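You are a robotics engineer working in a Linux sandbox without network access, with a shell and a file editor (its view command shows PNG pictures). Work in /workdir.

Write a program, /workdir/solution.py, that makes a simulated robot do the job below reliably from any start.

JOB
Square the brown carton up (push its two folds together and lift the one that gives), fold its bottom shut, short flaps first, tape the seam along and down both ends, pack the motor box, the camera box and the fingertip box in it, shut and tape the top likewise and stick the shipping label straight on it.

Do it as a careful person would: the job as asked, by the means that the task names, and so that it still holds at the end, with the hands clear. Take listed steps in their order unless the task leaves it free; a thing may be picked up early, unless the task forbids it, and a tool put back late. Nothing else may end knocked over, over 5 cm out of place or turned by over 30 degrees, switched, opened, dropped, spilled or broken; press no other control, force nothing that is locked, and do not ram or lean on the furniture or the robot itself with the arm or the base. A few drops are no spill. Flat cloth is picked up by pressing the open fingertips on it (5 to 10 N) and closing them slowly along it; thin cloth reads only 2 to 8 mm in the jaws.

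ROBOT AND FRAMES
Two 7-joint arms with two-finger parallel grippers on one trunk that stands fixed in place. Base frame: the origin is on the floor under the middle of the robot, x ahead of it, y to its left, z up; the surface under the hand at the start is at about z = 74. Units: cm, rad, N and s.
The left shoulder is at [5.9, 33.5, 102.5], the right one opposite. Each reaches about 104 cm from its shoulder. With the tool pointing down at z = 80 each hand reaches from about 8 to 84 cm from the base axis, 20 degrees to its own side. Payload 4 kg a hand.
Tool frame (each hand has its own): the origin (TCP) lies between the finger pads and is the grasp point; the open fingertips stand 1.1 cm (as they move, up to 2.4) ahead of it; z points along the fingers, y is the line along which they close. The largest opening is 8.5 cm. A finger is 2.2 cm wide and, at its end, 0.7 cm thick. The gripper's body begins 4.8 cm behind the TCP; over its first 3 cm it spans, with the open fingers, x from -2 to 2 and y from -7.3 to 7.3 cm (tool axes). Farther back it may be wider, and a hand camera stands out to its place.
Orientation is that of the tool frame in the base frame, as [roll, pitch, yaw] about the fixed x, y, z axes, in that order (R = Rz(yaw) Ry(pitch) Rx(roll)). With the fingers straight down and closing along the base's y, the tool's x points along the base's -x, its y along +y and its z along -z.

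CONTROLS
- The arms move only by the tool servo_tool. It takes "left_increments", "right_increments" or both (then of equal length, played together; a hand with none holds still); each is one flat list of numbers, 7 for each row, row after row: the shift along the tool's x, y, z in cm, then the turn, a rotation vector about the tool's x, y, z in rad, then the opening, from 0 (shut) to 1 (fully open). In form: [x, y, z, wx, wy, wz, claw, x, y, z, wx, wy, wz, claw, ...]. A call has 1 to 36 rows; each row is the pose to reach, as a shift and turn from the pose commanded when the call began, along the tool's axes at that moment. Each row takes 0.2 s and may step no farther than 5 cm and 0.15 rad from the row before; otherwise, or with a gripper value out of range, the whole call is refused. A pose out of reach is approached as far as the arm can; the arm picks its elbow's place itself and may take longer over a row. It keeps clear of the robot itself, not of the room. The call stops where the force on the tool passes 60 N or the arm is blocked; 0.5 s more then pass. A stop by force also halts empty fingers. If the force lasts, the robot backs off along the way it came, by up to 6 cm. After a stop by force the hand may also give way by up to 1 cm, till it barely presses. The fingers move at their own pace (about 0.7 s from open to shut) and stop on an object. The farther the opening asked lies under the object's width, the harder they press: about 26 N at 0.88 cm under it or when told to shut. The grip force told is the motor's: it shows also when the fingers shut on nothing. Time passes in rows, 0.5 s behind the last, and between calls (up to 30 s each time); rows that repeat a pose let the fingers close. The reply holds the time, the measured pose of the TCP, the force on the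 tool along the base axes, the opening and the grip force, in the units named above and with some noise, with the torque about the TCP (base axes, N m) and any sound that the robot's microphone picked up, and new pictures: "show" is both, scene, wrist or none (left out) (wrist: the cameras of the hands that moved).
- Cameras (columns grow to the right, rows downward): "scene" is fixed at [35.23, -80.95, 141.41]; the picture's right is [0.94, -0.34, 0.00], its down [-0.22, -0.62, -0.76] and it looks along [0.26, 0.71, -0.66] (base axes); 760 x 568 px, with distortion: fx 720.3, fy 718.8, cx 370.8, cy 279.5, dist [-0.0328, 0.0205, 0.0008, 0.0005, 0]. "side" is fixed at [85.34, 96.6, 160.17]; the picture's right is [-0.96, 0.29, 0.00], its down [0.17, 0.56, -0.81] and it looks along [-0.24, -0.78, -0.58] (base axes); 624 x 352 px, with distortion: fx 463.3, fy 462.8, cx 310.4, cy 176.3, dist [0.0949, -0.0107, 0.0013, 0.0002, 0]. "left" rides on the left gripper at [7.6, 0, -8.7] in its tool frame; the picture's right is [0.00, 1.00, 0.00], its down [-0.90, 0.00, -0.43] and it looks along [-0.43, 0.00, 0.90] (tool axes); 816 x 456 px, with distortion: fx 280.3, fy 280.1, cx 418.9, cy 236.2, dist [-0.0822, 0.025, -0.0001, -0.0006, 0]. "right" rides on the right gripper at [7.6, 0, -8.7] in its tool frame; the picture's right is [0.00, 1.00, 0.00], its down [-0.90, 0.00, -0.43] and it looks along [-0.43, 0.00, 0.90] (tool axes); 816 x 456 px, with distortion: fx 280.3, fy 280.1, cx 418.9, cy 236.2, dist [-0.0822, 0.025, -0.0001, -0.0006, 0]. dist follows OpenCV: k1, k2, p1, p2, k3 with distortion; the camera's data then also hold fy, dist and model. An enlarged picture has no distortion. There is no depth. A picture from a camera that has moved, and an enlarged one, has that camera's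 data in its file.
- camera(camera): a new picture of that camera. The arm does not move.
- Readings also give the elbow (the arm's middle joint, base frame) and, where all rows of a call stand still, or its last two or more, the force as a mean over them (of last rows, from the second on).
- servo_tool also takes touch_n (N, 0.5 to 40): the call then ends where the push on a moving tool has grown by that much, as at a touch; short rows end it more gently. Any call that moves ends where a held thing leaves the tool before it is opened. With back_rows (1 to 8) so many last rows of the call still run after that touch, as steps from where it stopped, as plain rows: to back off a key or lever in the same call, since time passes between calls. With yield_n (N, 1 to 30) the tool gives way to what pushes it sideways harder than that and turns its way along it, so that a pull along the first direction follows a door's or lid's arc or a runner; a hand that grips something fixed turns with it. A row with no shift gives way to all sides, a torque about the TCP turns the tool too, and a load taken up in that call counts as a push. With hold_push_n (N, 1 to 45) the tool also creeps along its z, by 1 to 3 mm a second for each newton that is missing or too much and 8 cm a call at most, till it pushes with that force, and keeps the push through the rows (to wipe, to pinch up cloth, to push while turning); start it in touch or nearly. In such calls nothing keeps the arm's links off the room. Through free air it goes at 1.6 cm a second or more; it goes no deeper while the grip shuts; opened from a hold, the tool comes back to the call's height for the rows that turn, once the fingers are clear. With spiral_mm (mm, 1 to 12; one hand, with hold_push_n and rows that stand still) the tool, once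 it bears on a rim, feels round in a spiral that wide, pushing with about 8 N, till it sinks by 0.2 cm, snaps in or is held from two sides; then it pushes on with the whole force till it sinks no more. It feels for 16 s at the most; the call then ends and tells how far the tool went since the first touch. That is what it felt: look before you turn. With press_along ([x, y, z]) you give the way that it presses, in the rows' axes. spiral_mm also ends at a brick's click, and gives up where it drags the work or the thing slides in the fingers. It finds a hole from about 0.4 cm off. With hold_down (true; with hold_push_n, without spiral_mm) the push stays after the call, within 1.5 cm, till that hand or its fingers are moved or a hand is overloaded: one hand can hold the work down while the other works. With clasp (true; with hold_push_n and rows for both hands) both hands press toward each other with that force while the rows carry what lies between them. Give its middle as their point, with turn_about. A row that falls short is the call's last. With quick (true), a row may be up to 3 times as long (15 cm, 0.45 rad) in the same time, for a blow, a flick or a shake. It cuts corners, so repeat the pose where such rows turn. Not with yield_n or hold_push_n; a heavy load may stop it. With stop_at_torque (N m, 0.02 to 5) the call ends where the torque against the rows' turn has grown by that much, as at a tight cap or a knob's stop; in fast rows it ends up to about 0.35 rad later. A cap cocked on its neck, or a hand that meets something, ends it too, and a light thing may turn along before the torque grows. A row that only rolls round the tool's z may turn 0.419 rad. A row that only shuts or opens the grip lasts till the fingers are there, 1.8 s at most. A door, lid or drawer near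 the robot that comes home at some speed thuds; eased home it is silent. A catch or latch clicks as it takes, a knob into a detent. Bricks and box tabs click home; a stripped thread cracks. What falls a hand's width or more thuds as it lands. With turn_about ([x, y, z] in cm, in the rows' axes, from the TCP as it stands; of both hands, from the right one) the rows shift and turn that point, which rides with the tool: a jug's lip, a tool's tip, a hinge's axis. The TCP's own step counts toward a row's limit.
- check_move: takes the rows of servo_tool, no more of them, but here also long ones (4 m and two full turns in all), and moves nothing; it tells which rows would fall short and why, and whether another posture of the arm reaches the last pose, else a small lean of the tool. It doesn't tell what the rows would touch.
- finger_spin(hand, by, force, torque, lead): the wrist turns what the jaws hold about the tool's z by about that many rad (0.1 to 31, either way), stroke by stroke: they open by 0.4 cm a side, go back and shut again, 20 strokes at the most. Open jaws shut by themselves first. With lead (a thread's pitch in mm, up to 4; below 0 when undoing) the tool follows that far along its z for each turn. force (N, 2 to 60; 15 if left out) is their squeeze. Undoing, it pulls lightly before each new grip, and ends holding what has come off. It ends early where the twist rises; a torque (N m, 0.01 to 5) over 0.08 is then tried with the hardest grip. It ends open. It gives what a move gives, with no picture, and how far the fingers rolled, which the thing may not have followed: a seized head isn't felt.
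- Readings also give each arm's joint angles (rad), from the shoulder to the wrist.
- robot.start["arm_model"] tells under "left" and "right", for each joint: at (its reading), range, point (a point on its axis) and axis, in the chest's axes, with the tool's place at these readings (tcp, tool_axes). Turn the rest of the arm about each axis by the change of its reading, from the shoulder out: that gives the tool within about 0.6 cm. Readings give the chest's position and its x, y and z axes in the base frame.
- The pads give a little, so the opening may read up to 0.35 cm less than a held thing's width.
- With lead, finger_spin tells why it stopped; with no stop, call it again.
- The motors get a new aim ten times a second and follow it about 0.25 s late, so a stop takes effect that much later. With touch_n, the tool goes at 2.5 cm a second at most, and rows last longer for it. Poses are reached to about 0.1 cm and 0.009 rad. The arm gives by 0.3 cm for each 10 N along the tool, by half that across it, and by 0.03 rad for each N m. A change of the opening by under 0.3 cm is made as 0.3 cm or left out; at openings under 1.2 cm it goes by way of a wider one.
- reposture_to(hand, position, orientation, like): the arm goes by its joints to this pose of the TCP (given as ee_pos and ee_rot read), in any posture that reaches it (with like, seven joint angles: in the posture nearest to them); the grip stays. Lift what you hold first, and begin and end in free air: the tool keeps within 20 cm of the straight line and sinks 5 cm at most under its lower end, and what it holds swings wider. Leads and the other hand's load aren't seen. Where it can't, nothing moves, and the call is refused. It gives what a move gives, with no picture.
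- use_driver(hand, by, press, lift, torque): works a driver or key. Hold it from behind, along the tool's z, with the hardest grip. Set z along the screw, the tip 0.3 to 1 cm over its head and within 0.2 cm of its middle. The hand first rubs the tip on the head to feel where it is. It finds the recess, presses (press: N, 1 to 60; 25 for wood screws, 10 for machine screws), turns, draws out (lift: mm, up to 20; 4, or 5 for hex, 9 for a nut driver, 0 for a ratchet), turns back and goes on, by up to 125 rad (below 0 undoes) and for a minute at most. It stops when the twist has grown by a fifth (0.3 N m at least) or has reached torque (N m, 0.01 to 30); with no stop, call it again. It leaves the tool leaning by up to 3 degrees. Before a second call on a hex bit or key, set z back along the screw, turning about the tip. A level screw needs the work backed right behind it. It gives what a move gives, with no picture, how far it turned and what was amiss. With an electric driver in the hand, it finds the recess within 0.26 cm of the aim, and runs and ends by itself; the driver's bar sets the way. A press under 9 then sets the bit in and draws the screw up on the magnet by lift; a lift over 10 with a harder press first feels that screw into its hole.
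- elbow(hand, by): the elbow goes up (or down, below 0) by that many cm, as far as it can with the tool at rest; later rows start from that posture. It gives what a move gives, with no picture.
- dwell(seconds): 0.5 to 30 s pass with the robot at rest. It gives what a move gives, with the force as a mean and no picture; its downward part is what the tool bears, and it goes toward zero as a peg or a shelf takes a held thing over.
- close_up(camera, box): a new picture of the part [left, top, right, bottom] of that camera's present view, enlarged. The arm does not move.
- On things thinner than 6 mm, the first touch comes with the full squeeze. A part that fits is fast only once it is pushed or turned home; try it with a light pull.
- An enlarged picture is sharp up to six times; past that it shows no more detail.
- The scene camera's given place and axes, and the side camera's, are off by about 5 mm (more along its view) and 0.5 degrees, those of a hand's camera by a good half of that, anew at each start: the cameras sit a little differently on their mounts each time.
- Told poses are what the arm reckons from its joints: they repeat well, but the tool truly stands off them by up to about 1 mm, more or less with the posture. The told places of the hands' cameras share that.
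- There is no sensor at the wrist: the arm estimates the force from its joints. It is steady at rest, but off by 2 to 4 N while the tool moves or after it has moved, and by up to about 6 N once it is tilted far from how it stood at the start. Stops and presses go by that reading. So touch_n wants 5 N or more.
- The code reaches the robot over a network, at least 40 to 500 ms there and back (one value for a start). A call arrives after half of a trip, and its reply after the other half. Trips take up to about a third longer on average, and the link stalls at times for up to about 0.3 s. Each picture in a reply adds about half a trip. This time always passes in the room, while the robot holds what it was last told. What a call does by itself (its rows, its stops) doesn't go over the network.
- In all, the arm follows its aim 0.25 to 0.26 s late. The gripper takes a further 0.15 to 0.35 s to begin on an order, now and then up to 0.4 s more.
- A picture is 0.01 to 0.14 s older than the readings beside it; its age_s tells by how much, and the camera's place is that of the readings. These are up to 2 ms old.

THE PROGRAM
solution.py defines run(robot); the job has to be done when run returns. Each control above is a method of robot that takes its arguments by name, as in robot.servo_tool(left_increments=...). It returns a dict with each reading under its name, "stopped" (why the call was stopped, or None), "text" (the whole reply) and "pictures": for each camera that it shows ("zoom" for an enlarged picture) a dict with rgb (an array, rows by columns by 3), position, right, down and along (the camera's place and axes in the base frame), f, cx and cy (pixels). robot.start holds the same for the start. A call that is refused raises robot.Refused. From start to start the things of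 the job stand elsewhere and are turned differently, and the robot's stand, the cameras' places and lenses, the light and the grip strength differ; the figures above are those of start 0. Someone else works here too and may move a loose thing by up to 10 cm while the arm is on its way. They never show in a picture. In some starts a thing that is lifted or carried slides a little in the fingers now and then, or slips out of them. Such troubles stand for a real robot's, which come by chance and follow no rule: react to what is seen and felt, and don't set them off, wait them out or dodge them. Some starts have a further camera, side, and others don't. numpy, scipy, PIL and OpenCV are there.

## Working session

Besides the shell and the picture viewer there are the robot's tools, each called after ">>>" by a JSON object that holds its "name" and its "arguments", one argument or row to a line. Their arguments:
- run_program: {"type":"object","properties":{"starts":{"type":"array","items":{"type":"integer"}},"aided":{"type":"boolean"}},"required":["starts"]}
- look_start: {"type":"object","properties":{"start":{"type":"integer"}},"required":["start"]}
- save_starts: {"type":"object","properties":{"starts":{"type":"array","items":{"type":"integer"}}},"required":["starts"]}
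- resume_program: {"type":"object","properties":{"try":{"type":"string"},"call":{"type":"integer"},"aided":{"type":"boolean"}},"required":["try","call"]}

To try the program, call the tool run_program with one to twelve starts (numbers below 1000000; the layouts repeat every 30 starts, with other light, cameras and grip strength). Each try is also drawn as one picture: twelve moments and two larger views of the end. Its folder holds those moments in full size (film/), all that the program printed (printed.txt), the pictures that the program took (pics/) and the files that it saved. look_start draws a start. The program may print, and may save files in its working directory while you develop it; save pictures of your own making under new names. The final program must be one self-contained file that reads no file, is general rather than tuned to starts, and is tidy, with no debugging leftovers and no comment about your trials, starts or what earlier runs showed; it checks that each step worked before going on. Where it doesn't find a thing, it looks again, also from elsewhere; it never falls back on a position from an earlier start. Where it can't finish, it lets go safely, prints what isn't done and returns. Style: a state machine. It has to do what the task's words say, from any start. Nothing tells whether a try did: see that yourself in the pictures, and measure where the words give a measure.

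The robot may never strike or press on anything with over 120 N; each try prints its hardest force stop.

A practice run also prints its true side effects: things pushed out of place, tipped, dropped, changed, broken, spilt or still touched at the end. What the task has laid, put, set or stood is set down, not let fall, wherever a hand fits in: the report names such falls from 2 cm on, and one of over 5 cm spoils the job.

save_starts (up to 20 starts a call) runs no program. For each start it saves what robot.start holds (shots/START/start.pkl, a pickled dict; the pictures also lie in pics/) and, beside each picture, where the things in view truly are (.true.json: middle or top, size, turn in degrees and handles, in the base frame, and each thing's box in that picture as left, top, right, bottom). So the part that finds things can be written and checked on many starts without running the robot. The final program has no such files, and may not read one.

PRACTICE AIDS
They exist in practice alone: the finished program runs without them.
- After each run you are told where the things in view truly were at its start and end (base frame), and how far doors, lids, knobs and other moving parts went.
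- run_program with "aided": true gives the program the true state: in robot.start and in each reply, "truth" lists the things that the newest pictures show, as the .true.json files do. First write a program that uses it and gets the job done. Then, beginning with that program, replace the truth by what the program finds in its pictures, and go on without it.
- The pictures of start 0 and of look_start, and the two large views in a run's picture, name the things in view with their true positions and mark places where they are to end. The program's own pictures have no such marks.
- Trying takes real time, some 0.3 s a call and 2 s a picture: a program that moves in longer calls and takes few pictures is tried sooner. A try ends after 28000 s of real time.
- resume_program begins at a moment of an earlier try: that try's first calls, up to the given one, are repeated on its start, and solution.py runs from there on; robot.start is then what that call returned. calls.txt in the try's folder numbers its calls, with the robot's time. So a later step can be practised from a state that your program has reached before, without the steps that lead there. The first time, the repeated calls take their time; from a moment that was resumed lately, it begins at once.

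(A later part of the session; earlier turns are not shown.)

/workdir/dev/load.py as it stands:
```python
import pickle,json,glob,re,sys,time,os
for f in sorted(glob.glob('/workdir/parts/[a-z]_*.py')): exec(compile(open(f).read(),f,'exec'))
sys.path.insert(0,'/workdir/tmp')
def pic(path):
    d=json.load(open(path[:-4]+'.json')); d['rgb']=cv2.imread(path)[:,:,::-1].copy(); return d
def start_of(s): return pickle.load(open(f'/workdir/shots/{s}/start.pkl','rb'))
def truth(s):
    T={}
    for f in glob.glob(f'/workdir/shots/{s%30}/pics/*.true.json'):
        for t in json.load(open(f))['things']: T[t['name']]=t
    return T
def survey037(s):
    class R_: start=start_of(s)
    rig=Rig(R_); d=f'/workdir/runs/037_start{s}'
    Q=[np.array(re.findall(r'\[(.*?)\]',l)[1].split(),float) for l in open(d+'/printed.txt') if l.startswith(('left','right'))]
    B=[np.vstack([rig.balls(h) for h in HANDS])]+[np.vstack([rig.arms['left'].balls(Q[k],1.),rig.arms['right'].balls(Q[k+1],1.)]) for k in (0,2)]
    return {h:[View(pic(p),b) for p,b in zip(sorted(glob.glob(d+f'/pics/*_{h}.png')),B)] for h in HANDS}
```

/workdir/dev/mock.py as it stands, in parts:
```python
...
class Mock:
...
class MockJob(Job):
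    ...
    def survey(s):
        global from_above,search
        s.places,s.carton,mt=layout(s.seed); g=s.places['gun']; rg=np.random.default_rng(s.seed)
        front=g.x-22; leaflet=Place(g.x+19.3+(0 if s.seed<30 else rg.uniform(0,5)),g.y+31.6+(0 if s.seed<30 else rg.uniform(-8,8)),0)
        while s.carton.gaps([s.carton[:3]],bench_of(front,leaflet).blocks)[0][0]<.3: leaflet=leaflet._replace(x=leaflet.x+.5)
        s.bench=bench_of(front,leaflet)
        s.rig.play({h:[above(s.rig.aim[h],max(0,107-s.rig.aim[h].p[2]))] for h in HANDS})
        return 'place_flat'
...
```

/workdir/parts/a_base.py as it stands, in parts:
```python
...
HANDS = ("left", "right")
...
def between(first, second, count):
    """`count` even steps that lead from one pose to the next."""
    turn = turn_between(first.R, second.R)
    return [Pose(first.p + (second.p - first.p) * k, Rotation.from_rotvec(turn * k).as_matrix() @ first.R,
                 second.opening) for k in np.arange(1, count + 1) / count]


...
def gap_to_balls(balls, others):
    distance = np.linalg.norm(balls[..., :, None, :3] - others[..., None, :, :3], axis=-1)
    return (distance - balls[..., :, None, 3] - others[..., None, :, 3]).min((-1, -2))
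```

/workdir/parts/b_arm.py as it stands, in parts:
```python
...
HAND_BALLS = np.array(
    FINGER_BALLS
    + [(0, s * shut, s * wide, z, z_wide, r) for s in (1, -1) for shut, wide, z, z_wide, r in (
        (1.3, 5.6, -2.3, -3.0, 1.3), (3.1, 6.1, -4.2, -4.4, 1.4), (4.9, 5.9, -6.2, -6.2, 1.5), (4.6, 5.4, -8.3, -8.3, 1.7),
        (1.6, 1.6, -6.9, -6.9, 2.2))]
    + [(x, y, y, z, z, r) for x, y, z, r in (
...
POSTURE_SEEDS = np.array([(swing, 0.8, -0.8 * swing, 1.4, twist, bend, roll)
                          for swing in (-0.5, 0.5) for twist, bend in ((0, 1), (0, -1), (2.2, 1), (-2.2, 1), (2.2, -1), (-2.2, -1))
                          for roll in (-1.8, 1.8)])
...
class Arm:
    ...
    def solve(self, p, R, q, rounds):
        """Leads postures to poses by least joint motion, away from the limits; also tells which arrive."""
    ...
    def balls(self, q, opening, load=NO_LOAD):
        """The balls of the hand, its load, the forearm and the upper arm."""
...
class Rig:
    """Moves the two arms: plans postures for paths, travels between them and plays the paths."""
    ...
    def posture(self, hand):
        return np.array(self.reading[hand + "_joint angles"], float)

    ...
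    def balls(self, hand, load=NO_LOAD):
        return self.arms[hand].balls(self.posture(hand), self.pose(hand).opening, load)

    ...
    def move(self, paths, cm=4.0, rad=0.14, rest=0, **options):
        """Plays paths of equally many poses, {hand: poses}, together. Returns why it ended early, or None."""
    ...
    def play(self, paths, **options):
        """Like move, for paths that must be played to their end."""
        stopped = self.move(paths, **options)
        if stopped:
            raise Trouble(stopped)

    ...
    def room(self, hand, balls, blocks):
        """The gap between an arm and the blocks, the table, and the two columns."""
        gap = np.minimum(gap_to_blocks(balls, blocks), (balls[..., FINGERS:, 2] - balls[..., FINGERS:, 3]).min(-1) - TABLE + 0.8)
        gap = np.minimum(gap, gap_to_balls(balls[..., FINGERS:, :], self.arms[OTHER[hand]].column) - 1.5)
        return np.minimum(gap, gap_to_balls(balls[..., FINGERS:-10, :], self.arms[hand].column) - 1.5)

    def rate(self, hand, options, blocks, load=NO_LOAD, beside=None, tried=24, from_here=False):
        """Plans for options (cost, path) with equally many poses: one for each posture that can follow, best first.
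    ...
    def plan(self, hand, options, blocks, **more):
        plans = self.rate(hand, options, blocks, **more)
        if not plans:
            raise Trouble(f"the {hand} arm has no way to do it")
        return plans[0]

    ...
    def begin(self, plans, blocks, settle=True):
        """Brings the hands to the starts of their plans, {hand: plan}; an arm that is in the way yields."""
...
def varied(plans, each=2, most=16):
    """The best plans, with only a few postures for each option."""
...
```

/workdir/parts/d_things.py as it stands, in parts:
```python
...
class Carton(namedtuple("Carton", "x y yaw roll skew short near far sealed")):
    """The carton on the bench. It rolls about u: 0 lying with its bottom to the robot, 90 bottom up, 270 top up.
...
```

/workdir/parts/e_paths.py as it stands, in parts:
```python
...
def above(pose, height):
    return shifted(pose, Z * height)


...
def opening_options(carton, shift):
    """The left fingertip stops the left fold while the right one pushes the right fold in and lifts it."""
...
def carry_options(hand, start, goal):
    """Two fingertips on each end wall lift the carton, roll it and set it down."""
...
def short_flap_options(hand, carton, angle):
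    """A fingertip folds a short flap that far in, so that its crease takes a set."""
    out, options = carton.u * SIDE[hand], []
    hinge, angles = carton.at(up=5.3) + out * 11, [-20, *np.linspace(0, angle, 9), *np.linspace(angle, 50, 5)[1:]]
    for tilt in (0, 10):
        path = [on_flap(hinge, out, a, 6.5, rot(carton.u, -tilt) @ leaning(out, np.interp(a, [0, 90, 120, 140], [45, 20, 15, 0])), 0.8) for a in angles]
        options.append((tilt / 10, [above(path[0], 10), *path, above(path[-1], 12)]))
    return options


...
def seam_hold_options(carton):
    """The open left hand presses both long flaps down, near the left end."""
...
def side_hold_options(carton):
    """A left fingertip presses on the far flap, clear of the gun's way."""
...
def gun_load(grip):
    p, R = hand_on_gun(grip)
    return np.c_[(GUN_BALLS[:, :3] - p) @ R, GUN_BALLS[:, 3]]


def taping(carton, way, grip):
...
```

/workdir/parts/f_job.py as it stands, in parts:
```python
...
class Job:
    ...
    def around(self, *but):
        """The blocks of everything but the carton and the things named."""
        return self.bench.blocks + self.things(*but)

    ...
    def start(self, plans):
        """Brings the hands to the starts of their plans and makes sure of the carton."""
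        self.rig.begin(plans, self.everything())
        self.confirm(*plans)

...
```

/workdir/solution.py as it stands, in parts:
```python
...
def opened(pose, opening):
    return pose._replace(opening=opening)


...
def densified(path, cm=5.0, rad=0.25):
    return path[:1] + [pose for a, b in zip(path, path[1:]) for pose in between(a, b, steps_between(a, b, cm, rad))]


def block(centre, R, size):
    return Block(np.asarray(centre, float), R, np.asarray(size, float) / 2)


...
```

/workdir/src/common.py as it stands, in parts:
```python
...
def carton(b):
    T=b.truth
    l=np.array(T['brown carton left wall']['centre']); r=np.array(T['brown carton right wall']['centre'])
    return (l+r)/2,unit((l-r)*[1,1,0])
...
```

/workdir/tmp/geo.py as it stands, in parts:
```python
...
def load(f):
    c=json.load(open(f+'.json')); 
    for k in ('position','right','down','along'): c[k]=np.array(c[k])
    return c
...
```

```bash
cd /workdir && cat src/e6.py | head -80; echo ------; cat src/e8.py | head -80
```

```text
def run(robot):
    b=Bot(robot); see(b,'s',('scene','side'))
    C,u=carton(b); print(C,u); v=np.cross(u,Z)
    P=lambda s,a,half,dz:clasp_pose(s,C+Z*dz,half,a,splay=35,cam=-1)
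    b.move(left=[P(1,65,14,0),P(1,10,17,16)],right=[P(-1,65,14,0),P(-1,10,17,16)])
    T=np.array([C[0],C[1],C[2]+5.3])
    S=lambda s,th:flap_pose(T+u*s*11,u*s,th,6.5,np.interp(th,[0,90,140],[45,20,15]),gap=1.3)
    for h,s in (('left',1),('right',-1)):
        goto(b,h,up(S(s,-20),8),S(s,-20),S(s,135),floor=100)
    b.move(left=S(1,-20),right=S(-1,-20))
    for ts in (range(0,61,10),range(70,101,10),range(110,136,5)):
        b.move(left=[S(1,t) for t in ts],right=[S(-1,t) for t in ts],v=1.5,hold=2); see(b,ts[-1],('scene','side'))
    b.move(left=[S(1,100),S(1,60),up(S(1,60),12)],right=[S(-1,100),S(-1,60),up(S(-1,60),12)],v=2); see(b,'rel',('scene','side'))
    Lf=lambda s,th:flap_pose(T+v*s*9.2-Z*.2,v*s,th,5.5,np.interp(th,[0,90],[30,25]),gap=1.3)
    for h,s in (('left',-1),('right',1)):
        goto(b,h,up(Lf(s,-25),10),Lf(s,-25),Lf(s,90),floor=104)
    b.move(left=Lf(-1,-25),right=Lf(1,-25))
    for ts in (range(0,61,10),range(70,91,10),range(95,101,5)):
        b.move(left=[Lf(-1,t) for t in ts],right=[Lf(1,t) for t in ts],v=1.5,hold=2); see(b,ts[-1],('scene','side'))
    b.move(left=[Lf(-1,70),Lf(-1,30),up(Lf(-1,30),12)],right=[Lf(1,70),Lf(1,30),up(Lf(1,30),12)],v=2); see(b,'rel',('scene','side'))
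------
def run(robot):
    b=Bot(robot); see(b,'s',('side',)); b.cam('scene')
    C,u=carton(b); v=np.cross(u,Z)
    T=np.array([C[0],C[1],C[2]+5.3])
    S=lambda s,th:flap_pose(T+u*s*11,u*s,th,6.5,np.interp(th,[0,90,140],[45,20,0]),gap=1.3)
    b.move(left=[S(1,60),S(1,100),S(1,130)],right=[S(-1,60),S(-1,100),S(-1,130)],v=2)
    for t in (140,145,150,155,160,165):
        r=b.move(left=S(1,t),right=S(-1,t),v=.5,hold=2); see(b,t,('side',))
        if r['stopped'] or abs(b.force('left')[1])>15: break
    b.move(left=[S(1,130),S(1,100),S(1,60),up(S(1,60),14)],right=[S(-1,130),S(-1,100),S(-1,60),up(S(-1,60),14)],v=2); see(b,'rel',('side',))
    T=np.array([C[0],C[1],C[2]+5.1])
    RL=rot(v,-D(12))@lean(-v,30); RR=rot(v,D(12))@lean(v,0)
    def Lf(s,th):
        out=-v*s; d=Z*np.cos(D(th))-out*np.sin(D(th)); n=out*np.cos(D(th))+Z*np.sin(D(th))
        return at(T+out*9.2+d*np.interp(th,[0,90],[7.2,5.5])+n*1.4,RL if s>0 else RR,0,1.0)
    for h,s in (('right',-1),('left',1)):
        goto(b,h,up(Lf(s,-20),10),Lf(s,-20),Lf(s,90),floor=104)
    b.move(left=Lf(1,-20),right=Lf(-1,-20))
    for ts in ([0,10],[20],[30],range(40,91,10),range(95,101,5)):
        r=b.move(left=[Lf(1,t) for t in ts],right=[Lf(-1,t) for t in ts],v=1.5,hold=2); see(b,ts[-1],('side',))
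        if r['stopped']: return
    b.move(left=[Lf(1,70),Lf(1,30),up(Lf(1,30),6)],right=[Lf(-1,70),Lf(-1,30),up(Lf(-1,30),6)],v=2); see(b,'rel',('scene','side'))
```

```bash
cd /workdir && cat > tmp/d1.py <<'EOF'
exec(open('/workdir/dev/mock.py').read().split("if __name__")[0])
m=Mock(start_of(17)); job=MockJob(m,17,0); job.survey()
c=job.carton._replace(x=46,y=-20,yaw=0,roll=90,skew=90); job.carton=c
P={h:job.rig.rate(h,short_flap_options(h,c,160),job.around()) for h in HANDS}
for h in HANDS: print(h,[(p.index,round(p.cost,1)) for p in P[h]])
if P['left'] and P['right']:
    l,r=P['left'][0],P['right'][0]
    g=gap_to_balls(l.balls,r.balls); print(np.round(g,1))
    k=g.argmin(); d=np.linalg.norm(l.balls[k,:,None,:3]-r.balls[k,None,:,:3],axis=-1)-l.balls[k,:,None,3]-r.balls[k,None,:,3]
    print(np.unravel_index(d.argmin(),d.shape), l.balls[k,np.unravel_index(d.argmin(),d.shape)[0]], len(HAND_BALLS))
EOF
OMP_NUM_THREADS=1 python3 tmp/d1.py
```

```text
left [(np.int64(0), np.float64(0.4)), (np.int64(0), np.float64(0.4)), (np.int64(0), np.float64(0.4)), (np.int64(0), np.float64(0.4)), (np.int64(0), np.float64(0.4)), (np.int64(0), np.float64(0.4)), (np.int64(0), np.float64(0.5)), (np.int64(0), np.float64(0.5)), (np.int64(0), np.float64(0.5)), (np.int64(0), np.float64(0.5)), (np.int64(0), np.float64(0.6)), (np.int64(0), np.float64(0.6)), (np.int64(1), np.float64(1.4)), (np.int64(1), np.float64(1.4)), (np.int64(1), np.float64(1.4)), (np.int64(1), np.float64(1.4)), (np.int64(1), np.float64(1.4)), (np.int64(1), np.float64(1.4)), (np.int64(1), np.float64(1.4)), (np.int64(1), np.float64(1.5)), (np.int64(1), np.float64(1.5)), (np.int64(1), np.float64(1.5)), (np.int64(1), np.float64(1.5)), (np.int64(1), np.float64(1.6)), (np.int64(1), np.float64(1.6)), (np.int64(0), np.float64(2.7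)), (np.int64(1), np.float64(4.6))]
right [(np.int64(0), np.float64(0.3)), (np.int64(0), np.float64(0.4)), (np.int64(0), np.float64(0.4)), (np.int64(0), np.float64(0.6)), (np.int64(0), np.float64(1.2)), (np.int64(1), np.float64(1.3)), (np.int64(1), np.float64(1.4)), (np.int64(1), np.float64(1.4)), (np.int64(1), np.float64(1.4)), (np.int64(1), np.float64(1.5)), (np.int64(0), np.float64(1.6)), (np.int64(0), np.float64(1.8)), (np.int64(0), np.float64(2.0)), (np.int64(0), np.float64(2.1)), (np.int64(1), np.float64(2.2)), (np.int64(1), np.float64(2.8)), (np.int64(1), np.float64(2.9)), (np.int64(0), np.float64(5.2)), (np.int64(0), np.float64(6.2)), (np.int64(1), np.float64(6.5)), (np.int64(1), np.float64(8.3))]
[26.7 26.7 26.7 26.7 25.2 23.8 22.4 20.8 19.3 17.7 16.3 14.8 13.3 12.1
 10.9  9.7  8.9  8.1  7.3  6.4  5.4  4.5  4.3  4.1  3.9  2.6  1.4  0.2
  1.3  2.5  3.6  2.9  2.1  1.3  2.3  3.2  4.2  5.4  6.6  7.5  8.8 10.1
 11.4 11.4 11.4 11.4]
(np.int64(28), np.int64(29)) [ 46.99998758 -18.31173309 100.23858693   1.6       ] 37
```

```bash
cd /workdir && sed -i 's/np.interp(a, \[0, 90, 120, 140\], \[45, 20, 15, 0\])/np.interp(a, [0, 90, 120, 140, 160], [45, 20, 15, 7, 0])/' parts/e_paths.py && OMP_NUM_THREADS=1 python3 dev/mock.py 17
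```

```text
== 17
tape: the arms have no way to tape the carton
tape: the arms have no way to tape the carton
tape: the arms have no way to tape the carton
tape: the arms have no way to tape the carton
Not done: tape the bottom, pack the motor box, pack the camera box, pack the fingertip box, shut the top, tape the top, stick the label on.
   open_up.l0:0.9 open_up.r0:1.1 square.l0:1.5 square.r0:1.0 @90(46,-20) turn.l16:0.5 turn.r2:0.5 fold_short.l0:0.1 fold_short.r0:0.1 fold_bottom.l0:0.9 fold_bottom.r0:0.8 fetch_gun.r0:0.4 return_gun.r0:0.1
   sim 223 s, 75 calls, cpu 20
```

```bash
cd /workdir && cat src/e11.py; cat src/e10.py | head -60; cat > tmp/d2.py <<'EOF'
exec(open('/workdir/dev/mock.py').read().split("if __name__")[0])
m=Mock(start_of(17)); job=MockJob(m,17,0); job.survey(); rig=job.rig
c=job.carton._replace(x=46,y=-20,yaw=0,roll=90,skew=90,short=90,near=90,far=90); job.carton=c
job.held['right']='gun'; blocks=job.around()
G=rig.rate("right", [(0, taping(c, TAPE_START + TAPE_END + TAPE_CUT, GUN_GRIP))], blocks, gun_load(GUN_GRIP))
print([(round(g.cost,1),np.round(g.postures[0],1)) for g in G])
halfway = 3 * (len(TAPE_START) - 1)
if G:
  gun=G[0]
  S=rig.rate("left", seam_hold_options(c), blocks); print(len(S))
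  for s in varied(S,1): print('seam',s.index,round(s.cost,1),min(gap_to_balls(s.balls[k],np.vstack(gun.balls[halfway::-6])) for k in range(0,7,3)))
  S=rig.rate("left", side_hold_options(c), blocks,tried=48); print(len(S))
  for s in varied(S,1,50): print('side',s.index,round(s.cost,1),[round(gap_to_balls(s.balls[k],np.vstack(gun.balls[halfway::3])),1) for k in range(0,7,3)], np.round(gap_to_balls(gun.balls[halfway::3],s.balls[-1]),0))
EOF
OMP_NUM_THREADS=1 python3 tmp/d2.py
```

```text
def run(robot):
    b=Bot(robot); see(b,'s',('scene','side'))
    C,u=carton(b); v=np.cross(u,Z)
    T=np.array([C[0],C[1],C[2]+5.25])
    g=grip_in_gun(45)
    W=lambda a,h,ph:gun_pose(T+u*a+Z*h,u,ph,g)
    def rep(t,z=None,cam='side'):
        r=b.last; F=b.force('right')
        if z is not None: b.zoom(cam,T+u*z,16)
        print(t,'L',np.round(b.force('left')),'R',np.round(F),np.round(r['right_wrist_torque'],2),*(gunerr(b,g) if z is not None else ()))
    b.move(left=up(b.cmd['left'],-.3),right=W(-14,-5.5,86))
    b.move(right=[W(-11.4,-5.5,86),W(-11.4,-1,82),W(-11.4,0,80),W(-11.1,.5,78),W(-10.5,.8,75),W(-3,.8,62)],v=1); rep('mid')
    d=unit(u*np.cos(D(30))+v*np.sin(D(30)))
    H=lambda dz:at(T+u*5+v*7.2+Z*dz,lean(d,50,-1),0)
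    b.move(left=up(b.cmd['left'],3))
    b.move(left=[H(4),H(.4)],right=[W(-3,.8,62)]); 
    b.move(left=H(0),hold=1); rep('hold'); print(b.last['left_elbow'])
    b.note(b.r.elbow(hand='left',by=-10)); print(b.last['left_elbow'])
    b.move(right=W(10.,.8,42),v=1.5); rep('end')
    b.move(right=[W(11.6,.9,42),W(12.6,.7,42),W(12.7,-.2,42),W(11.8,-1.,42)],v=.7,hold=1); rep('corner',12,'scene')
    b.move(right=[W(11.8,-5.5,42)],v=.8,hold=1); rep('down',12,'scene')
    for ph in (47,52,57,62,67):
        b.move(right=W(12.,-5.5,ph),w=.04); rep(ph)
    b.zoom('scene',T+u*12,16)
    b.move(right=[W(15,-5.5,66)],v=1); rep('away')
    b.move(right=[W(16,8,70),W(0,12,80)],v=3); rep('away',10,'scene')
def run(robot):
    b=Bot(robot); see(b,'s',('scene','side'))
    C,u=carton(b); v=np.cross(u,Z)
    T=np.array([C[0],C[1],C[2]+5.25])
    g=grip_in_gun(45); G=rot(Z,D(10)); O=np.array([50.9,-59.6,76.9])
    p=O+G@g[0]; R=G@g[1]
    b.move(left=up(b.cmd['left'],6),right=up(b.cmd['right'],6))
    goto(b,'right',(p+Z*22,R,.7),(p,R),floor=92)
    H=lambda dz:at(T+u*7+Z*dz,lean(u,35,-1),1.)
    goto(b,'left',H(12),H(0),floor=100)
    b.move(left=H(2),right=(p+Z*5,R,.7)); b.move(left=H(.2),right=(p,R,.7),v=1.5,hold=1); see(b,'h',('side',))
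    b.move(left=H(-.3),right=(p,R,0),hold=4);  see(b,'h',('side',))
    b.move(right=(p+Z*25,),v=3)
    W=lambda a,h,ph:gun_pose(T+u*a+Z*h,u,ph,g)
    load=np.array([[*(g[1].T@(np.array(q)-g[0])),r] for *q,r in [(14,-5,0,3),(3.1,.75,0,6),(-13,-1.7,0,3)]])
    goto(b,'right',W(-17,4,70),W(-14,-6.5,70),W(0,1.2,55),W(12.4,-6.5,42),floor=92,load=load)
    b.move(right=W(-14,-6.5,70)); see(b,'pre',('side','right','left')); print(*gunerr(b,g))
    b.zoom('side',T-u*12,18)
[]
```

```bash
cd /workdir && cat > tmp/d2.py <<'EOF'
exec(open('/workdir/dev/mock.py').read().split("if __name__")[0])
np.set_printoptions(linewidth=200,suppress=True,precision=2)
m=Mock(start_of(17)); job=MockJob(m,17,0); job.survey(); rig=job.rig
arm=rig.arms['right']; print(arm.low,arm.high)
c=job.carton._replace(x=46,y=-20,yaw=0,roll=90,skew=90,short=90,near=90,far=90); job.carton=c
job.held['right']='gun'; blocks=job.around()
path=taping(c, TAPE_START + TAPE_END + TAPE_CUT, GUN_GRIP)
dense=path[:1] + [pose for a, b in zip(path, path[1:]) for pose in between(a, b, 3)]
q,ok=arm.solve(np.tile(dense[0].p,(24,1)),np.tile(dense[0].R,(24,1,1)),POSTURE_SEEDS,24)
q=q[ok]; print(q)
for k,d in enumerate(dense):
    q,ok=arm.solve(np.tile(d.p,(len(q),1)),np.tile(d.R,(len(q),1,1)),q,4)
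    b=arm.balls(q,0.,gun_load(GUN_GRIP))
    if k%3==0: print(k//3,d.p,round(np.linalg.norm(d.p-d.R[:,2]*31-arm.shoulder)),ok.astype(int),np.round(rig.room('right',b,blocks)[:3],1),q[0])
EOF
OMP_NUM_THREADS=1 python3 tmp/d2.py; grep -n "carton" runs/029*/printed.txt | head -3; head -c 1500 runs/029*/printed.txt
```

```text
[-3.05 -2.2  -3.05  0.03 -3.05 -2.04 -3.05] [3.05 2.2  3.05 2.53 3.05 2.04 3.05]
[[-0.59 -0.35 -0.31  1.96 -0.25  0.73 -2.7 ]
 [ 0.71 -0.41  0.44  1.98  0.63  0.85  2.72]
 [-2.08  0.46 -2.47  1.95 -2.32 -0.94 -0.56]
 [-0.76 -0.37 -0.4   1.96  2.77 -0.76  0.56]
 [ 0.58 -0.39  0.37  1.98  0.54  0.81  2.81]
 [-0.73 -0.37 -0.39  1.96 -0.35  0.75 -2.6 ]
 [ 0.1  -0.34  0.1   1.97 -2.91 -0.73 -0.03]
 [-0.68 -0.36 -0.36  1.96  2.83 -0.74  0.5 ]
 [ 0.72 -0.41  0.44  1.98 -2.51 -0.85 -0.43]
 [ 0.1  -0.34  0.1   1.97 -2.91 -0.73 -0.03]
 [-0.7  -0.37 -0.37  1.96 -0.33  0.75 -2.62]
 [ 0.56 -0.38  0.36  1.98  0.53  0.81  2.82]
 [ 0.67 -0.4   0.42  1.98 -2.54 -0.84 -0.4 ]
 [ 0.84 -0.44  0.5   1.98  0.71  0.9   2.64]
 [-0.57 -0.35 -0.3   1.96  2.91 -0.73  0.43]
 [ 0.55 -0.38  0.36  1.98  0.52  0.8   2.83]
 [-0.61 -0.36 -0.32  1.96 -0.26  0.73 -2.69]
 [-0.47 -0.34 -0.24  1.96  2.98 -0.72  0.35]
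 [-0.94 -0.4  -0.49  1.95  2.64 -0.8   0.69]
 [ 0.43 -0.37  0.29  1.98 -2.69 -0.78 -0.25]
 [ 0.17 -0.34  0.14  1.97 -2.87 -0.73 -0.07]]
0 [ 45.5  -37.79 118.72] 42 [1 1 1 1 1 1 1 1 1 1 1 1 1 1 1 1 1 1 1 1 1] [15.6 22.5 22.5] [-0.64 -0.36 -0.34  1.96 -0.28  0.74 -2.66]
1 [ 45.5  -35.9  106.63] 32 [1 1 1 1 1 1 1 1 1 1 1 1 1 1 1 1 1 1 1 1 1] [11.9 11.9 11.9] [-0.62 -0.26 -0.39  2.29 -0.58  0.35 -2.45]
2 [ 45.5  -33.3  106.63] 32 [1 1 1 1 1 1 1 1 1 1 1 1 1 1 1 1 1 1 1 1 1] [11.9 11.9 11.9] [-0.78 -0.3  -0.6   2.29 -0.63  0.36 -2.47]
3 [ 45.5  -31.89 112.72] 37 [1 1 1 1 1 1 1 1 1 1 1 1 1 1 1 1 1 1 1 1 1] [ 8.2 17.9 17.9] [-1.   -0.47 -0.7   2.12 -0.62  0.65 -2.49]
4 [ 45.5  -31.19 113.72] 38 [1 1 1 1 1 1 1 1 1 1 1 1 1 1 1 1 1 1 1 1 1] [ 4.5 18.9 18.9] [-1.11 -0.54 -0.74  2.09 -0.69  0.73 -2.43]
5 [ 45.5  -30.18 114.2 ] 38 [1 1 1 1 1 1 1 1 1 1 1 1 1 1 1 1 1 1 1 1 1] [ 1.1 19.4 19.4] [-1.2  -0.62 -0.77  2.07 -0.76  0.81 -2.37]
6 [ 45.5  -28.52 114.42] 39 [1 1 1 1 1 1 1 1 1 1 1 1 1 1 1 1 1 1 1 1 1] [-2.8 19.7 19.7] [-1.28 -0.73 -0.8   2.04 -0.81  0.87 -2.35]
7 [ 45.5  -16.55 113.46] 44 [1 1 1 1 1 1 1 1 1 1 1 1 1 1 1 1 1 1 1 1 1] [-5.4 16.7 14. ] [-1.34 -1.12 -0.9   1.86 -0.83  1.1  -2.56]
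8 [ 45.5    2.62 110.1 ] 60 [1 1 1 1 1 1 1 1 1 1 1 1 1 1 1 1 1 1 1 1 1] [-3.1  9.4 -1.7] [-1.45 -1.47 -0.92  1.27 -0.79  1.51 -2.91]
9 [ 45.5    4.22 110.2 ] 61 [1 1 1 1 1 1 1 1 1 1 1 1 1 1 1 1 1 1 1 1 1] [-1.8  8.8 -1. ] [-1.49 -1.49 -0.86  1.2  -0.86  1.59 -2.91]
10 [ 45.5    5.22 110.  ] 62 [1 1 1 1 1 1 1 1 1 1 1 1 1 1 1 1 1 1 1 1 1] [-1.   8.3 -0.6] [-1.51 -1.51 -0.82  1.16 -0.9   1.63 -2.92]
11 [ 45.5    5.32 109.1 ] 62 [1 1 1 1 1 1 1 1 1 1 1 1 1 1 1 1 1 1 1 1 1] [-0.8  8.  -0.6] [-1.52 -1.54 -0.79  1.17 -0.93  1.64 -2.92]
12 [ 45.5    4.42 108.3 ] 61 [1 1 1 1 1 1 1 1 1 1 1 1 1 1 1 1 1 1 1 1 1] [-0.9  7.7 -0.8] [-1.52 -1.57 -0.78  1.23 -0.95  1.63 -2.89]
13 [ 45.5    4.42 102.3 ] 59 [1 1 1 1 1 1 1 1 1 1 1 1 1 1 1 1 1 1 1 1 1] [-1.7  7.6 -0.9] [-1.49 -1.68 -0.81  1.31 -1.01  1.6  -2.92]
14 [ 45.5    3.19 103.34] 57 [1 1 1 1 1 1 1 1 1 1 1 1 1 1 1 1 1 1 1 1 1] [-2.   7.6 -1.2] [-1.48 -1.65 -0.8   1.38 -1.04  1.57 -2.9 ]
15 [ 45.5   -2.9  106.07] 49 [1 1 1 1 1 1 1 1 1 1 1 1 1 1 1 1 1 1 1 1 1] [-3.  11.5  4. ] [-1.45 -1.5  -0.8   1.69 -1.15  1.47 -2.77]
16 [ 45.5    0.1  106.07] 52 [1 1 1 1 1 1 1 1 1 1 1 1 1 1 1 1 1 1 1 1 1] [-3. 10.  3.] [-1.45 -1.5  -0.81  1.6  -1.15  1.5  -2.86]
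17 [ 45.5    1.1  121.07] 61 [1 1 1 1 1 1 1 1 1 1 1 1 1 1 1 1 1 1 1 1 1] [-0.1 11.3  5.1] [-1.54 -1.22 -0.71  1.21 -1.03  1.68 -2.91]
s t409 [-1. -0. 15.] [ 0. -0. -2.] Bbf:90 fbf:90 ftf:0 lbf:97 ltf:0 lw:88 rbf:96 rw:88 [34.8, -16.8, 88.2] -90.0 90
  ~~ heard: rip, rip, rip, rip 417.6
mid L [-1.  1. 20.] R [-1. -3.  4.] [-0.1   0.07  0.25]
STOP: stopped in row 1 (left hand): the held thing left the tool; the commanded pose is now the 
  ~~ heard: rip 422.4
hold L [-1.  1. 13.] R [-0.  1.  8.] [-0.23  0.17  0.1 ]
[46.1, 36.32, 114.89]
[48.0, 35.21, 104.29]
  ~~ heard: rip, rip, rip 428.1
end L [-1. -0. 13.] R [-0. -0.  4.] [-0.37  0.34 -0.01]
  ~~ heard: rip, rip 430.9
corner L [-0. -2. 14.] R [-1.  3. -3.] [1.28 0.23 0.3 ] gun d [ 0.2 -0.1  0.1] h [-9.1 -1.8  0.4]
  ~~ heard: rip 434.0
down L [ 0. -2. 14.] R [ 0.  5. -1.] [1.26 0.41 0.18] gun d [ 0.2 -0.1  0.1] h [-9.1 -1.8  0.3]
  ~~ heard: snap 435.9
47 L [-0. -2. 14.] R [ 0.  4. -4.] [ 1.07  0.29 -0.13]
52 L [ 0. -2. 14.] R [-0.  5. -1.] [0.97 0.19 0.  ]
57 L [ 0. -3. 13.] R [-1.  6. -0.] [ 0.76  0.19 -0.1 ]
62 L [ 0. -4. 13.] R [-0.  9.  4.] [ 1.    0.29 -0.06]
67 L [ 0. -5. 13.] R [ 0. 11.  7.] [ 1.22  0.34 -0.07]
away L [-1. -4. 13.] R [ 0. -0. -2.] [0.43 0.23 0.12]
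away L [-0. -4. 13.] R [ 1.  1. -3.] [ 0.22  0.41 -0.01] gun d [ 0.2 -0.   0. ] h [-9.1 -1.7  0.3]
```

```bash
cd /workdir && ls runs/029*/ runs/037_start0; head -c 600 runs/029*/calls.txt; echo; grep -rn "elbow\|joint" runs/*/printed.txt | head -20; cat src/kin.py | head -70
```

```text
runs/029_start17/:
calls.txt
film
film.png
pics
printed.txt
solution.py

runs/037_start0:
calls.txt
film
film.png
pics
printed.txt
solution.py
1 3.7 s servo_tool
2 6.6 s servo_tool
3 9.4 s servo_tool
4 12.0 s servo_tool
5 13.8 s servo_tool
6 14.1 s close_up
7 14.6 s camera
8 19.7 s reposture_to
9 23.3 s reposture_to
10 25.1 s servo_tool
11 28.8 s servo_tool
12 32.3 s servo_tool
13 32.6 s close_up
14 33.0 s camera
15 33.5 s camera
16 34.0 s camera
17 36.1 s servo_tool
18 48.1 s reposture_to
19 51.3 s servo_tool
20 53.3 s servo_tool
21 55.1 s servo_tool
22 55.4 s camera
23 57.2 s servo_tool
24 57.5 s camera
25 60.0 s servo_tool
26 60.3 s camera
27 63.7 s servo_tool
28 64.0 s camera
29 67.4 s servo_tool
30 67.7 s camera
31 71.0 s servo_
runs/003_start0/printed.txt:8:left_joint angles: [-0.138, 0.492, -0.712, 1.388, 0.321, 1.377, 2.564]
runs/003_start0/printed.txt:9:left_elbow: [25.28, 36.39, 139.71]
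runs/003_start0/printed.txt:16:right_joint angles: [-0.735, 0.73, -1.716, 2.416, 1.838, 1.246, 1.161]
runs/003_start0/printed.txt:17:right_elbow: [25.61, -52.4, 134.31]
runs/003_start0/printed.txt:27:left_joint angles: [-0.138, 0.492, -0.712, 1.388, 0.321, 1.377, 2.564]
runs/003_start0/printed.txt:28:left_elbow: [25.28, 36.39, 139.71]
runs/003_start0/printed.txt:35:right_joint angles: [-0.935, 1.115, -1.475, 1.108, 1.122, 1.689, 2.958]
runs/003_start0/printed.txt:36:right_elbow: [27.41, -63.8, 121.61]
runs/003_start0/printed.txt:46:left_joint angles: [-0.058, 0.867, -0.834, 1.073, 0.606, 1.426, 2.478]
runs/003_start0/printed.txt:47:left_elbow: [37.7, 35.59, 130.0]
runs/003_start0/printed.txt:54:right_joint angles: [-0.935, 1.114, -1.475, 1.11, 1.122, 1.689, 2.958]
runs/003_start0/printed.txt:55:right_elbow: [27.41, -63.8, 121.61]
runs/005_start17/printed.txt:9:left_joint angles: [-0.304, 0.799, -1.272, 1.696, 0.733, 0.906, 3.061]
runs/005_start17/printed.txt:10:left_elbow: [34.1, 42.8, 132.2]
runs/005_start17/printed.txt:19:left_joint angles: [-0.304, 0.799, -1.272, 1.696, 0.733, 0.906, 3.061]
runs/005_start17/printed.txt:20:left_elbow: [34.1, 42.8, 132.2]
runs/005_start17/printed.txt:30:left_joint angles: [-0.307, 0.888, -1.306, 1.74, 0.848, 0.862, 3.058]
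runs/005_start17/printed.txt:31:left_elbow: [36.41, 43.7, 129.51]
runs/005_start17/printed.txt:40:left_joint angles: [-0.307, 0.888, -1.306, 1.74, 0.848, 0.862, 3.058]
runs/005_start17/printed.txt:41:left_elbow: [36.41, 43.7, 129.51]
class Kin:
    """Forward and inverse kinematics of one arm in the base frame."""
    def __init__(s,m,chest):
        s.at=np.array(m['at']); s.lo,s.hi=np.array(m['range']).T
        s.pt=np.array(m['point'])+chest; s.ax=np.array([unit(a) for a in m['axis']])
        s.tcp=np.array(m['tcp'])+chest
        s.R=Rot.from_matrix(np.array(m['tool_axes']).T).as_matrix()
        s.K=[np.cross(np.eye(3),a) for a in s.ax]
    def fk(s,q):
        R=np.eye(3); t=np.zeros(3); pts=np.empty((7,3)); axs=np.empty((7,3))
        for i in range(7):
            pts[i]=R@s.pt[i]+t; axs[i]=R@s.ax[i]
            a=q[i]-s.at[i]; K=s.K[i]
            R=R@(np.eye(3)+np.sin(a)*K+(1-np.cos(a))*K@K); t=pts[i]-R@s.pt[i]
        return R@s.tcp+t,R@s.R,pts,axs
    def ik(s,p,R,q,it=60,pull=0.):
        q=np.array(q,float)
        for k in range(it):
            pc,Rc,pts,axs=s.fk(q)
            e=np.r_[(p-pc)/30,Rot.from_matrix(R@Rc.T).as_rotvec()]
            n=np.linalg.norm(e)
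            if n<1e-3 and (not pull or k>6): return q,True
            J=np.vstack([np.cross(axs,pc-pts).T/30,axs.T])
            Ji=J.T@np.linalg.inv(J@J.T+1e-3*np.eye(6))
            dq=Ji@(e*min(1,.4/max(n,1e-9)))
            if pull:
                u=(2*q-s.lo-s.hi)/(s.hi-s.lo)
                dq-=(np.eye(7)-Ji@J)@(pull*u**5)
            q=np.clip(q+dq,s.lo,s.hi)
        return q,n<3e-3
    def margin(s,q): return float(np.minimum(q-s.lo,s.hi-q).min())
def densify(poses,v=6.,w=.3):
    out=[poses[0]]
    for (p,R),(p2,R2) in zip(poses,poses[1:]):
        rv=Rot.from_matrix(R2@R.T).as_rotvec()
        n=max(1,int(np.ceil(max(np.linalg.norm(p2-p)/v,np.linalg.norm(rv)/w))))
        out+=[(p+(p2-p)*i/n,Rot.from_rotvec(rv*i/n).as_matrix()@R) for i in range(1,n+1)]
    return out
def track(k,poses,q):
    qs=[]
    for p,R in poses:
        q,ok=k.ik(p,R,q,25,.1)
        if not ok: return None
        qs.append(q)
    return qs
def path_score(k,qs,side):
    m=min(k.margin(q) for q in qs)
    el=np.array([k.fk(q)[2][3] for q in qs])
    return min(m,.5)*4+min(el[:,2].min()-115,8)/20+min((el[:,1]*side).min()-15,10)/25-.3*max(0,.35-min(abs(q[5]) for q in qs))
def best_posture(k,side,poses,qnow,n=24):
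    poses=densify([(np.array(p[0],float),p[1]) for p in poses]); rg=np.random.default_rng(1); res=[]
    for i in range(n):
        q0=np.array(qnow,float) if i==0 else np.array([rg.uniform(-.9,.9),.8,rg.uniform(-1.3,1.3),1.4,rg.uniform(-2.6,2.6),rg.choice([-1,1]),rg.uniform(-2.6,2.6)])
        q,ok=k.ik(*poses[0],q0,80,.1)
        if not ok or q[1]<0 or any(np.abs(q-r[1]).max()<.25 for r in res): continue
        qs=track(k,poses,q)
        res.append((-99 if qs is None else path_score(k,qs,side)-.03*np.abs(q-qnow).sum(),q,qs))
    return max(res,key=lambda r:r[0]) if res else (-99,None,None)
import os
MODEL=None
def kins(b):
    if not hasattr(b,'K'):
        m=b.r.start.get('arm_model') or MODEL
        b.K={h:Kin(m[h],np.array(b.last['chest position'])) for h in HANDS}
    return b.K
HAND_BALLS=np.array([[0,0,0,2.5],[0,4,-1,2],[0,-4,-1,2],[0,4.5,-5.5,3],[0,-4.5,-5.5,3],[0,0,-9,4.2],[0,0,-14,4.7],[7.6,0,-8.7,2.8],[5.5,3,-15.5,3.5],[5.5,-3,-15.5,3.5]])
def balls(k,q,load=None):
    p,R,pts,_=k.fk(q)
    H=HAND_BALLS if load is None else np.vstack([HAND_BALLS,load])
    t=np.linspace(0,1,5)[:,None]
```

```bash
cd /workdir && sed -i 's/keep = np.flatnonzero(arrived \& (q\[:, 1\] > -0.1))/keep = np.flatnonzero(arrived \& ((q[:, 1] > -0.1) | (np.abs(q[:, 0]) < 1.2)))/' parts/b_arm.py && cat > dev/elbow.py <<'EOF'

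import pickle
def run(robot):
    rig=Rig(robot); log=[]
    blocks=[MAST, block((92, 0, 88), np.eye(3), (42, 200, 30)), block((45, 0, 80), np.eye(3), (60, 200, 10))]
    c=Carton(46,-20,0,90,90,90,90,90,False)
    rig.play({h:[opened(above(rig.aim[h],max(0,107-rig.aim[h].p[2])),0)] for h in HANDS})
    def trace(hand,plan,tag,n=3):
        try:
            rig.begin({hand:plan},blocks)
            D=densified(plan.path,3.5,.13)[1:]
            rec=[(rig.aim[hand].p,rig.aim[hand].R,rig.posture(hand),[])]
            for k in range(0,len(D),n):
                s=rig.move({hand:D[k:k+n]})
                rec.append((rig.aim[hand].p,rig.aim[hand].R,rig.posture(hand),[(d.p,d.R) for d in D[k:k+n]]))
                if s: print(tag,s[:80]); break
            log.append((tag,hand,rec,plan.postures))
        except Exception as e: print(tag,'X',str(e)[:100])
        pickle.dump(log,open('elbow.pkl','wb'))
    seed=int(abs(robot.start['left_ee_pos'][0])*100)
    rg=np.random.default_rng(seed)
    def some(hand,opts,tag,k=2):
        P=rig.rate(hand,opts,blocks)
        for i in [0]+list(rg.integers(0,max(1,len(P)*2//3),k-1)) if P else []:
            trace(hand,P[i],tag)
    up=lambda opts,h:[(c_,[above(p,h) for p in path]) for c_,path in opts]
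    some('right',[(0,taping(c,TAPE_START+TAPE_END+TAPE_CUT,GUN_GRIP))],'tape',3)
    for h in HANDS:
        some(h,up(carry_options(h,c,c._replace(roll=0)),8),'carry',2)
        some(h,short_flap_options(h,c,160),'short',1)
    some('right',up(opening_options(Carton(46,-28,0,0,3,0,0,0,False),4)['right'],16),'open',1)
EOF
cat parts/[a-e]_*.py dev/elbow.py > solution.py && OMP_NUM_THREADS=1 python3 - <<'EOF'
exec(open('/workdir/dev/mock.py').read().split("if __name__")[0])
exec(open('/workdir/dev/elbow.py').read().replace("'elbow.pkl'","'/tmp/elbow.pkl'"))
m=Mock(start_of(17)); 
class J: jaw=staticmethod(lambda h:0)
m.job=J; run(m); print(m.t,m.calls,[l[:2] for l in pickle.load(open('/tmp/elbow.pkl','rb'))])
EOF
```

```text
237.81194432699368 136 [('tape', 'right'), ('tape', 'right'), ('tape', 'right'), ('carry', 'left'), ('carry', 'left'), ('short', 'left'), ('carry', 'right'), ('carry', 'right'), ('short', 'right'), ('open', 'right')]
```

>>> {"name": "run_program", "arguments": {
  "starts": [17],
  "aided": true
}}

```text
start 17: the program ran to its end; ended at 256 s after 136 calls; force stops 0; side effects: none; picture: runs/038_start17/film.png
truly, at the start (base frame, cm): brown carton middle [47.5, -15.9, 74.2], turned -90.0 degrees; motor box middle [34.8, 15.4, 76.0], turned -173.0 degrees; brown carton inside top [43.0, -15.9, 83.4], turned -90.0 degrees; camera box middle [37.1, 24.5, 75.7], turned 124.0 degrees; fingertip box middle [47.4, 11.3, 75.5], turned -44.0 degrees; shipping label middle [59.0, 8.0, 81.5], turned -90.0 degrees; label feeder middle [61.6, 8.0, 77.7], turned -90.0 degrees; masking tape middle [58.5, 27.0, 75.2], turned -90.0 degrees; brown carton back wall middle [47.5, -34.1, 75.2], turned to 178.0 degrees (shut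 90.0, open 0.0); brown carton right wall middle [47.5, -36.0, 74.5], turned to 2.0 degrees (shut 90.0, open 0.0); brown carton back bottom flap middle [37.8, -34.1, 75.2], turned to 0.0 degrees (shut 90.0, open 0.0); brown carton back top flap middle [57.2, -34.1, 75.2], turned to 0.0 degrees (shut 90.0, open 0.0); brown carton left wall middle [47.5, -14.0, 74.9], turned to 2.0 degrees (shut 90.0, open 0.0); brown carton right bottom flap middle [38.2, -36.0, 74.5], turned to -0.0 degrees (shut 90.0, open 0.0); brown carton right top flap middle [56.8, -36.0, 74.5], turned to -0.0 degrees (shut 90.0, open 0.0); brown carton left bottom flap middle [38.2, -14.0, 74.9], turned to 0.0 degrees (shut 90.0, open 0.0)
truly, at the end (base frame, cm): brown carton middle [47.5, -15.9, 74.2], turned -90.0 degrees; motor box middle [34.8, 15.4, 76.0], turned -173.0 degrees; brown carton inside top [43.0, -15.9, 83.4], turned -90.0 degrees; camera box middle [37.1, 24.5, 75.7], turned 124.0 degrees; fingertip box middle [47.4, 11.3, 75.5], turned -44.0 degrees; shipping label middle [59.0, 8.0, 81.5], turned -90.0 degrees; red tape gun middle [50.9, -59.6, 76.9], turned 10.0 degrees; brown carton left wall middle [47.5, -14.0, 74.9], turned to 2.0 degrees (shut 90.0, open 0.0); brown carton left bottom flap middle [38.2, -14.0, 74.9], turned to 0.0 degrees (shut 90.0, open 0.0); brown carton left top flap middle [56.8, -14.0, 74.9], turned to 0.0 degrees (shut 90.0, open 0.0); brown carton front bottom flap middle [37.8, -15.9, 74.2], turned to 0.0 degrees (shut 90.0, open 0.0); brown carton front top flap middle [57.2, -15.9, 74.2], turned to 0.0 degrees (shut 90.0, open 0.0); brown carton right wall middle [47.5, -36.0, 74.5], turned to 2.0 degrees (shut 90.0, open 0.0); brown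 carton back wall middle [47.5, -34.1, 75.2], turned to 178.0 degrees (shut 90.0, open 0.0); pen pot middle [52.5, -77.0, 78.9], turned -90.0 degrees; brown carton right bottom flap middle [38.2, -36.0, 74.5], turned to -0.0 degrees (shut 90.0, open 0.0)
truly, parts that move: brown carton back wall turns from 90 (shut) to 0 (open) degrees: 178 at the start, 178 to 178 on the way, 178 at the end; brown carton right wall turns from 90 (shut) to 0 (open) degrees: 2 at the start, 2 to 2 on the way, 2 at the end; brown carton back bottom flap turns from 90 (shut) to 0 (open) degrees: 0 at the start, 0 to 0 on the way, 0 at the end; brown carton back top flap turns from 90 (shut) to 0 (open) degrees: 0 at the start, 0 to 0 on the way, 0 at the end; brown carton left wall turns from 90 (shut) to 0 (open) degrees: 2 at the start, 2 to 2 on the way, 2 at the end; brown carton right bottom flap turns from 90 (shut) to 0 (open) degrees: -0 at the start, -0 to -0 on the way, -0 at the end; brown carton right top flap turns from 90 (shut) to 0 (open) degrees: -0 at the start, -0 to -0 on the way, -0 at the end; brown carton left bottom flap turns from 90 (shut) to 0 (open) degrees: 0 at the start, 0 to 0 on the way, 0 at the end
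```

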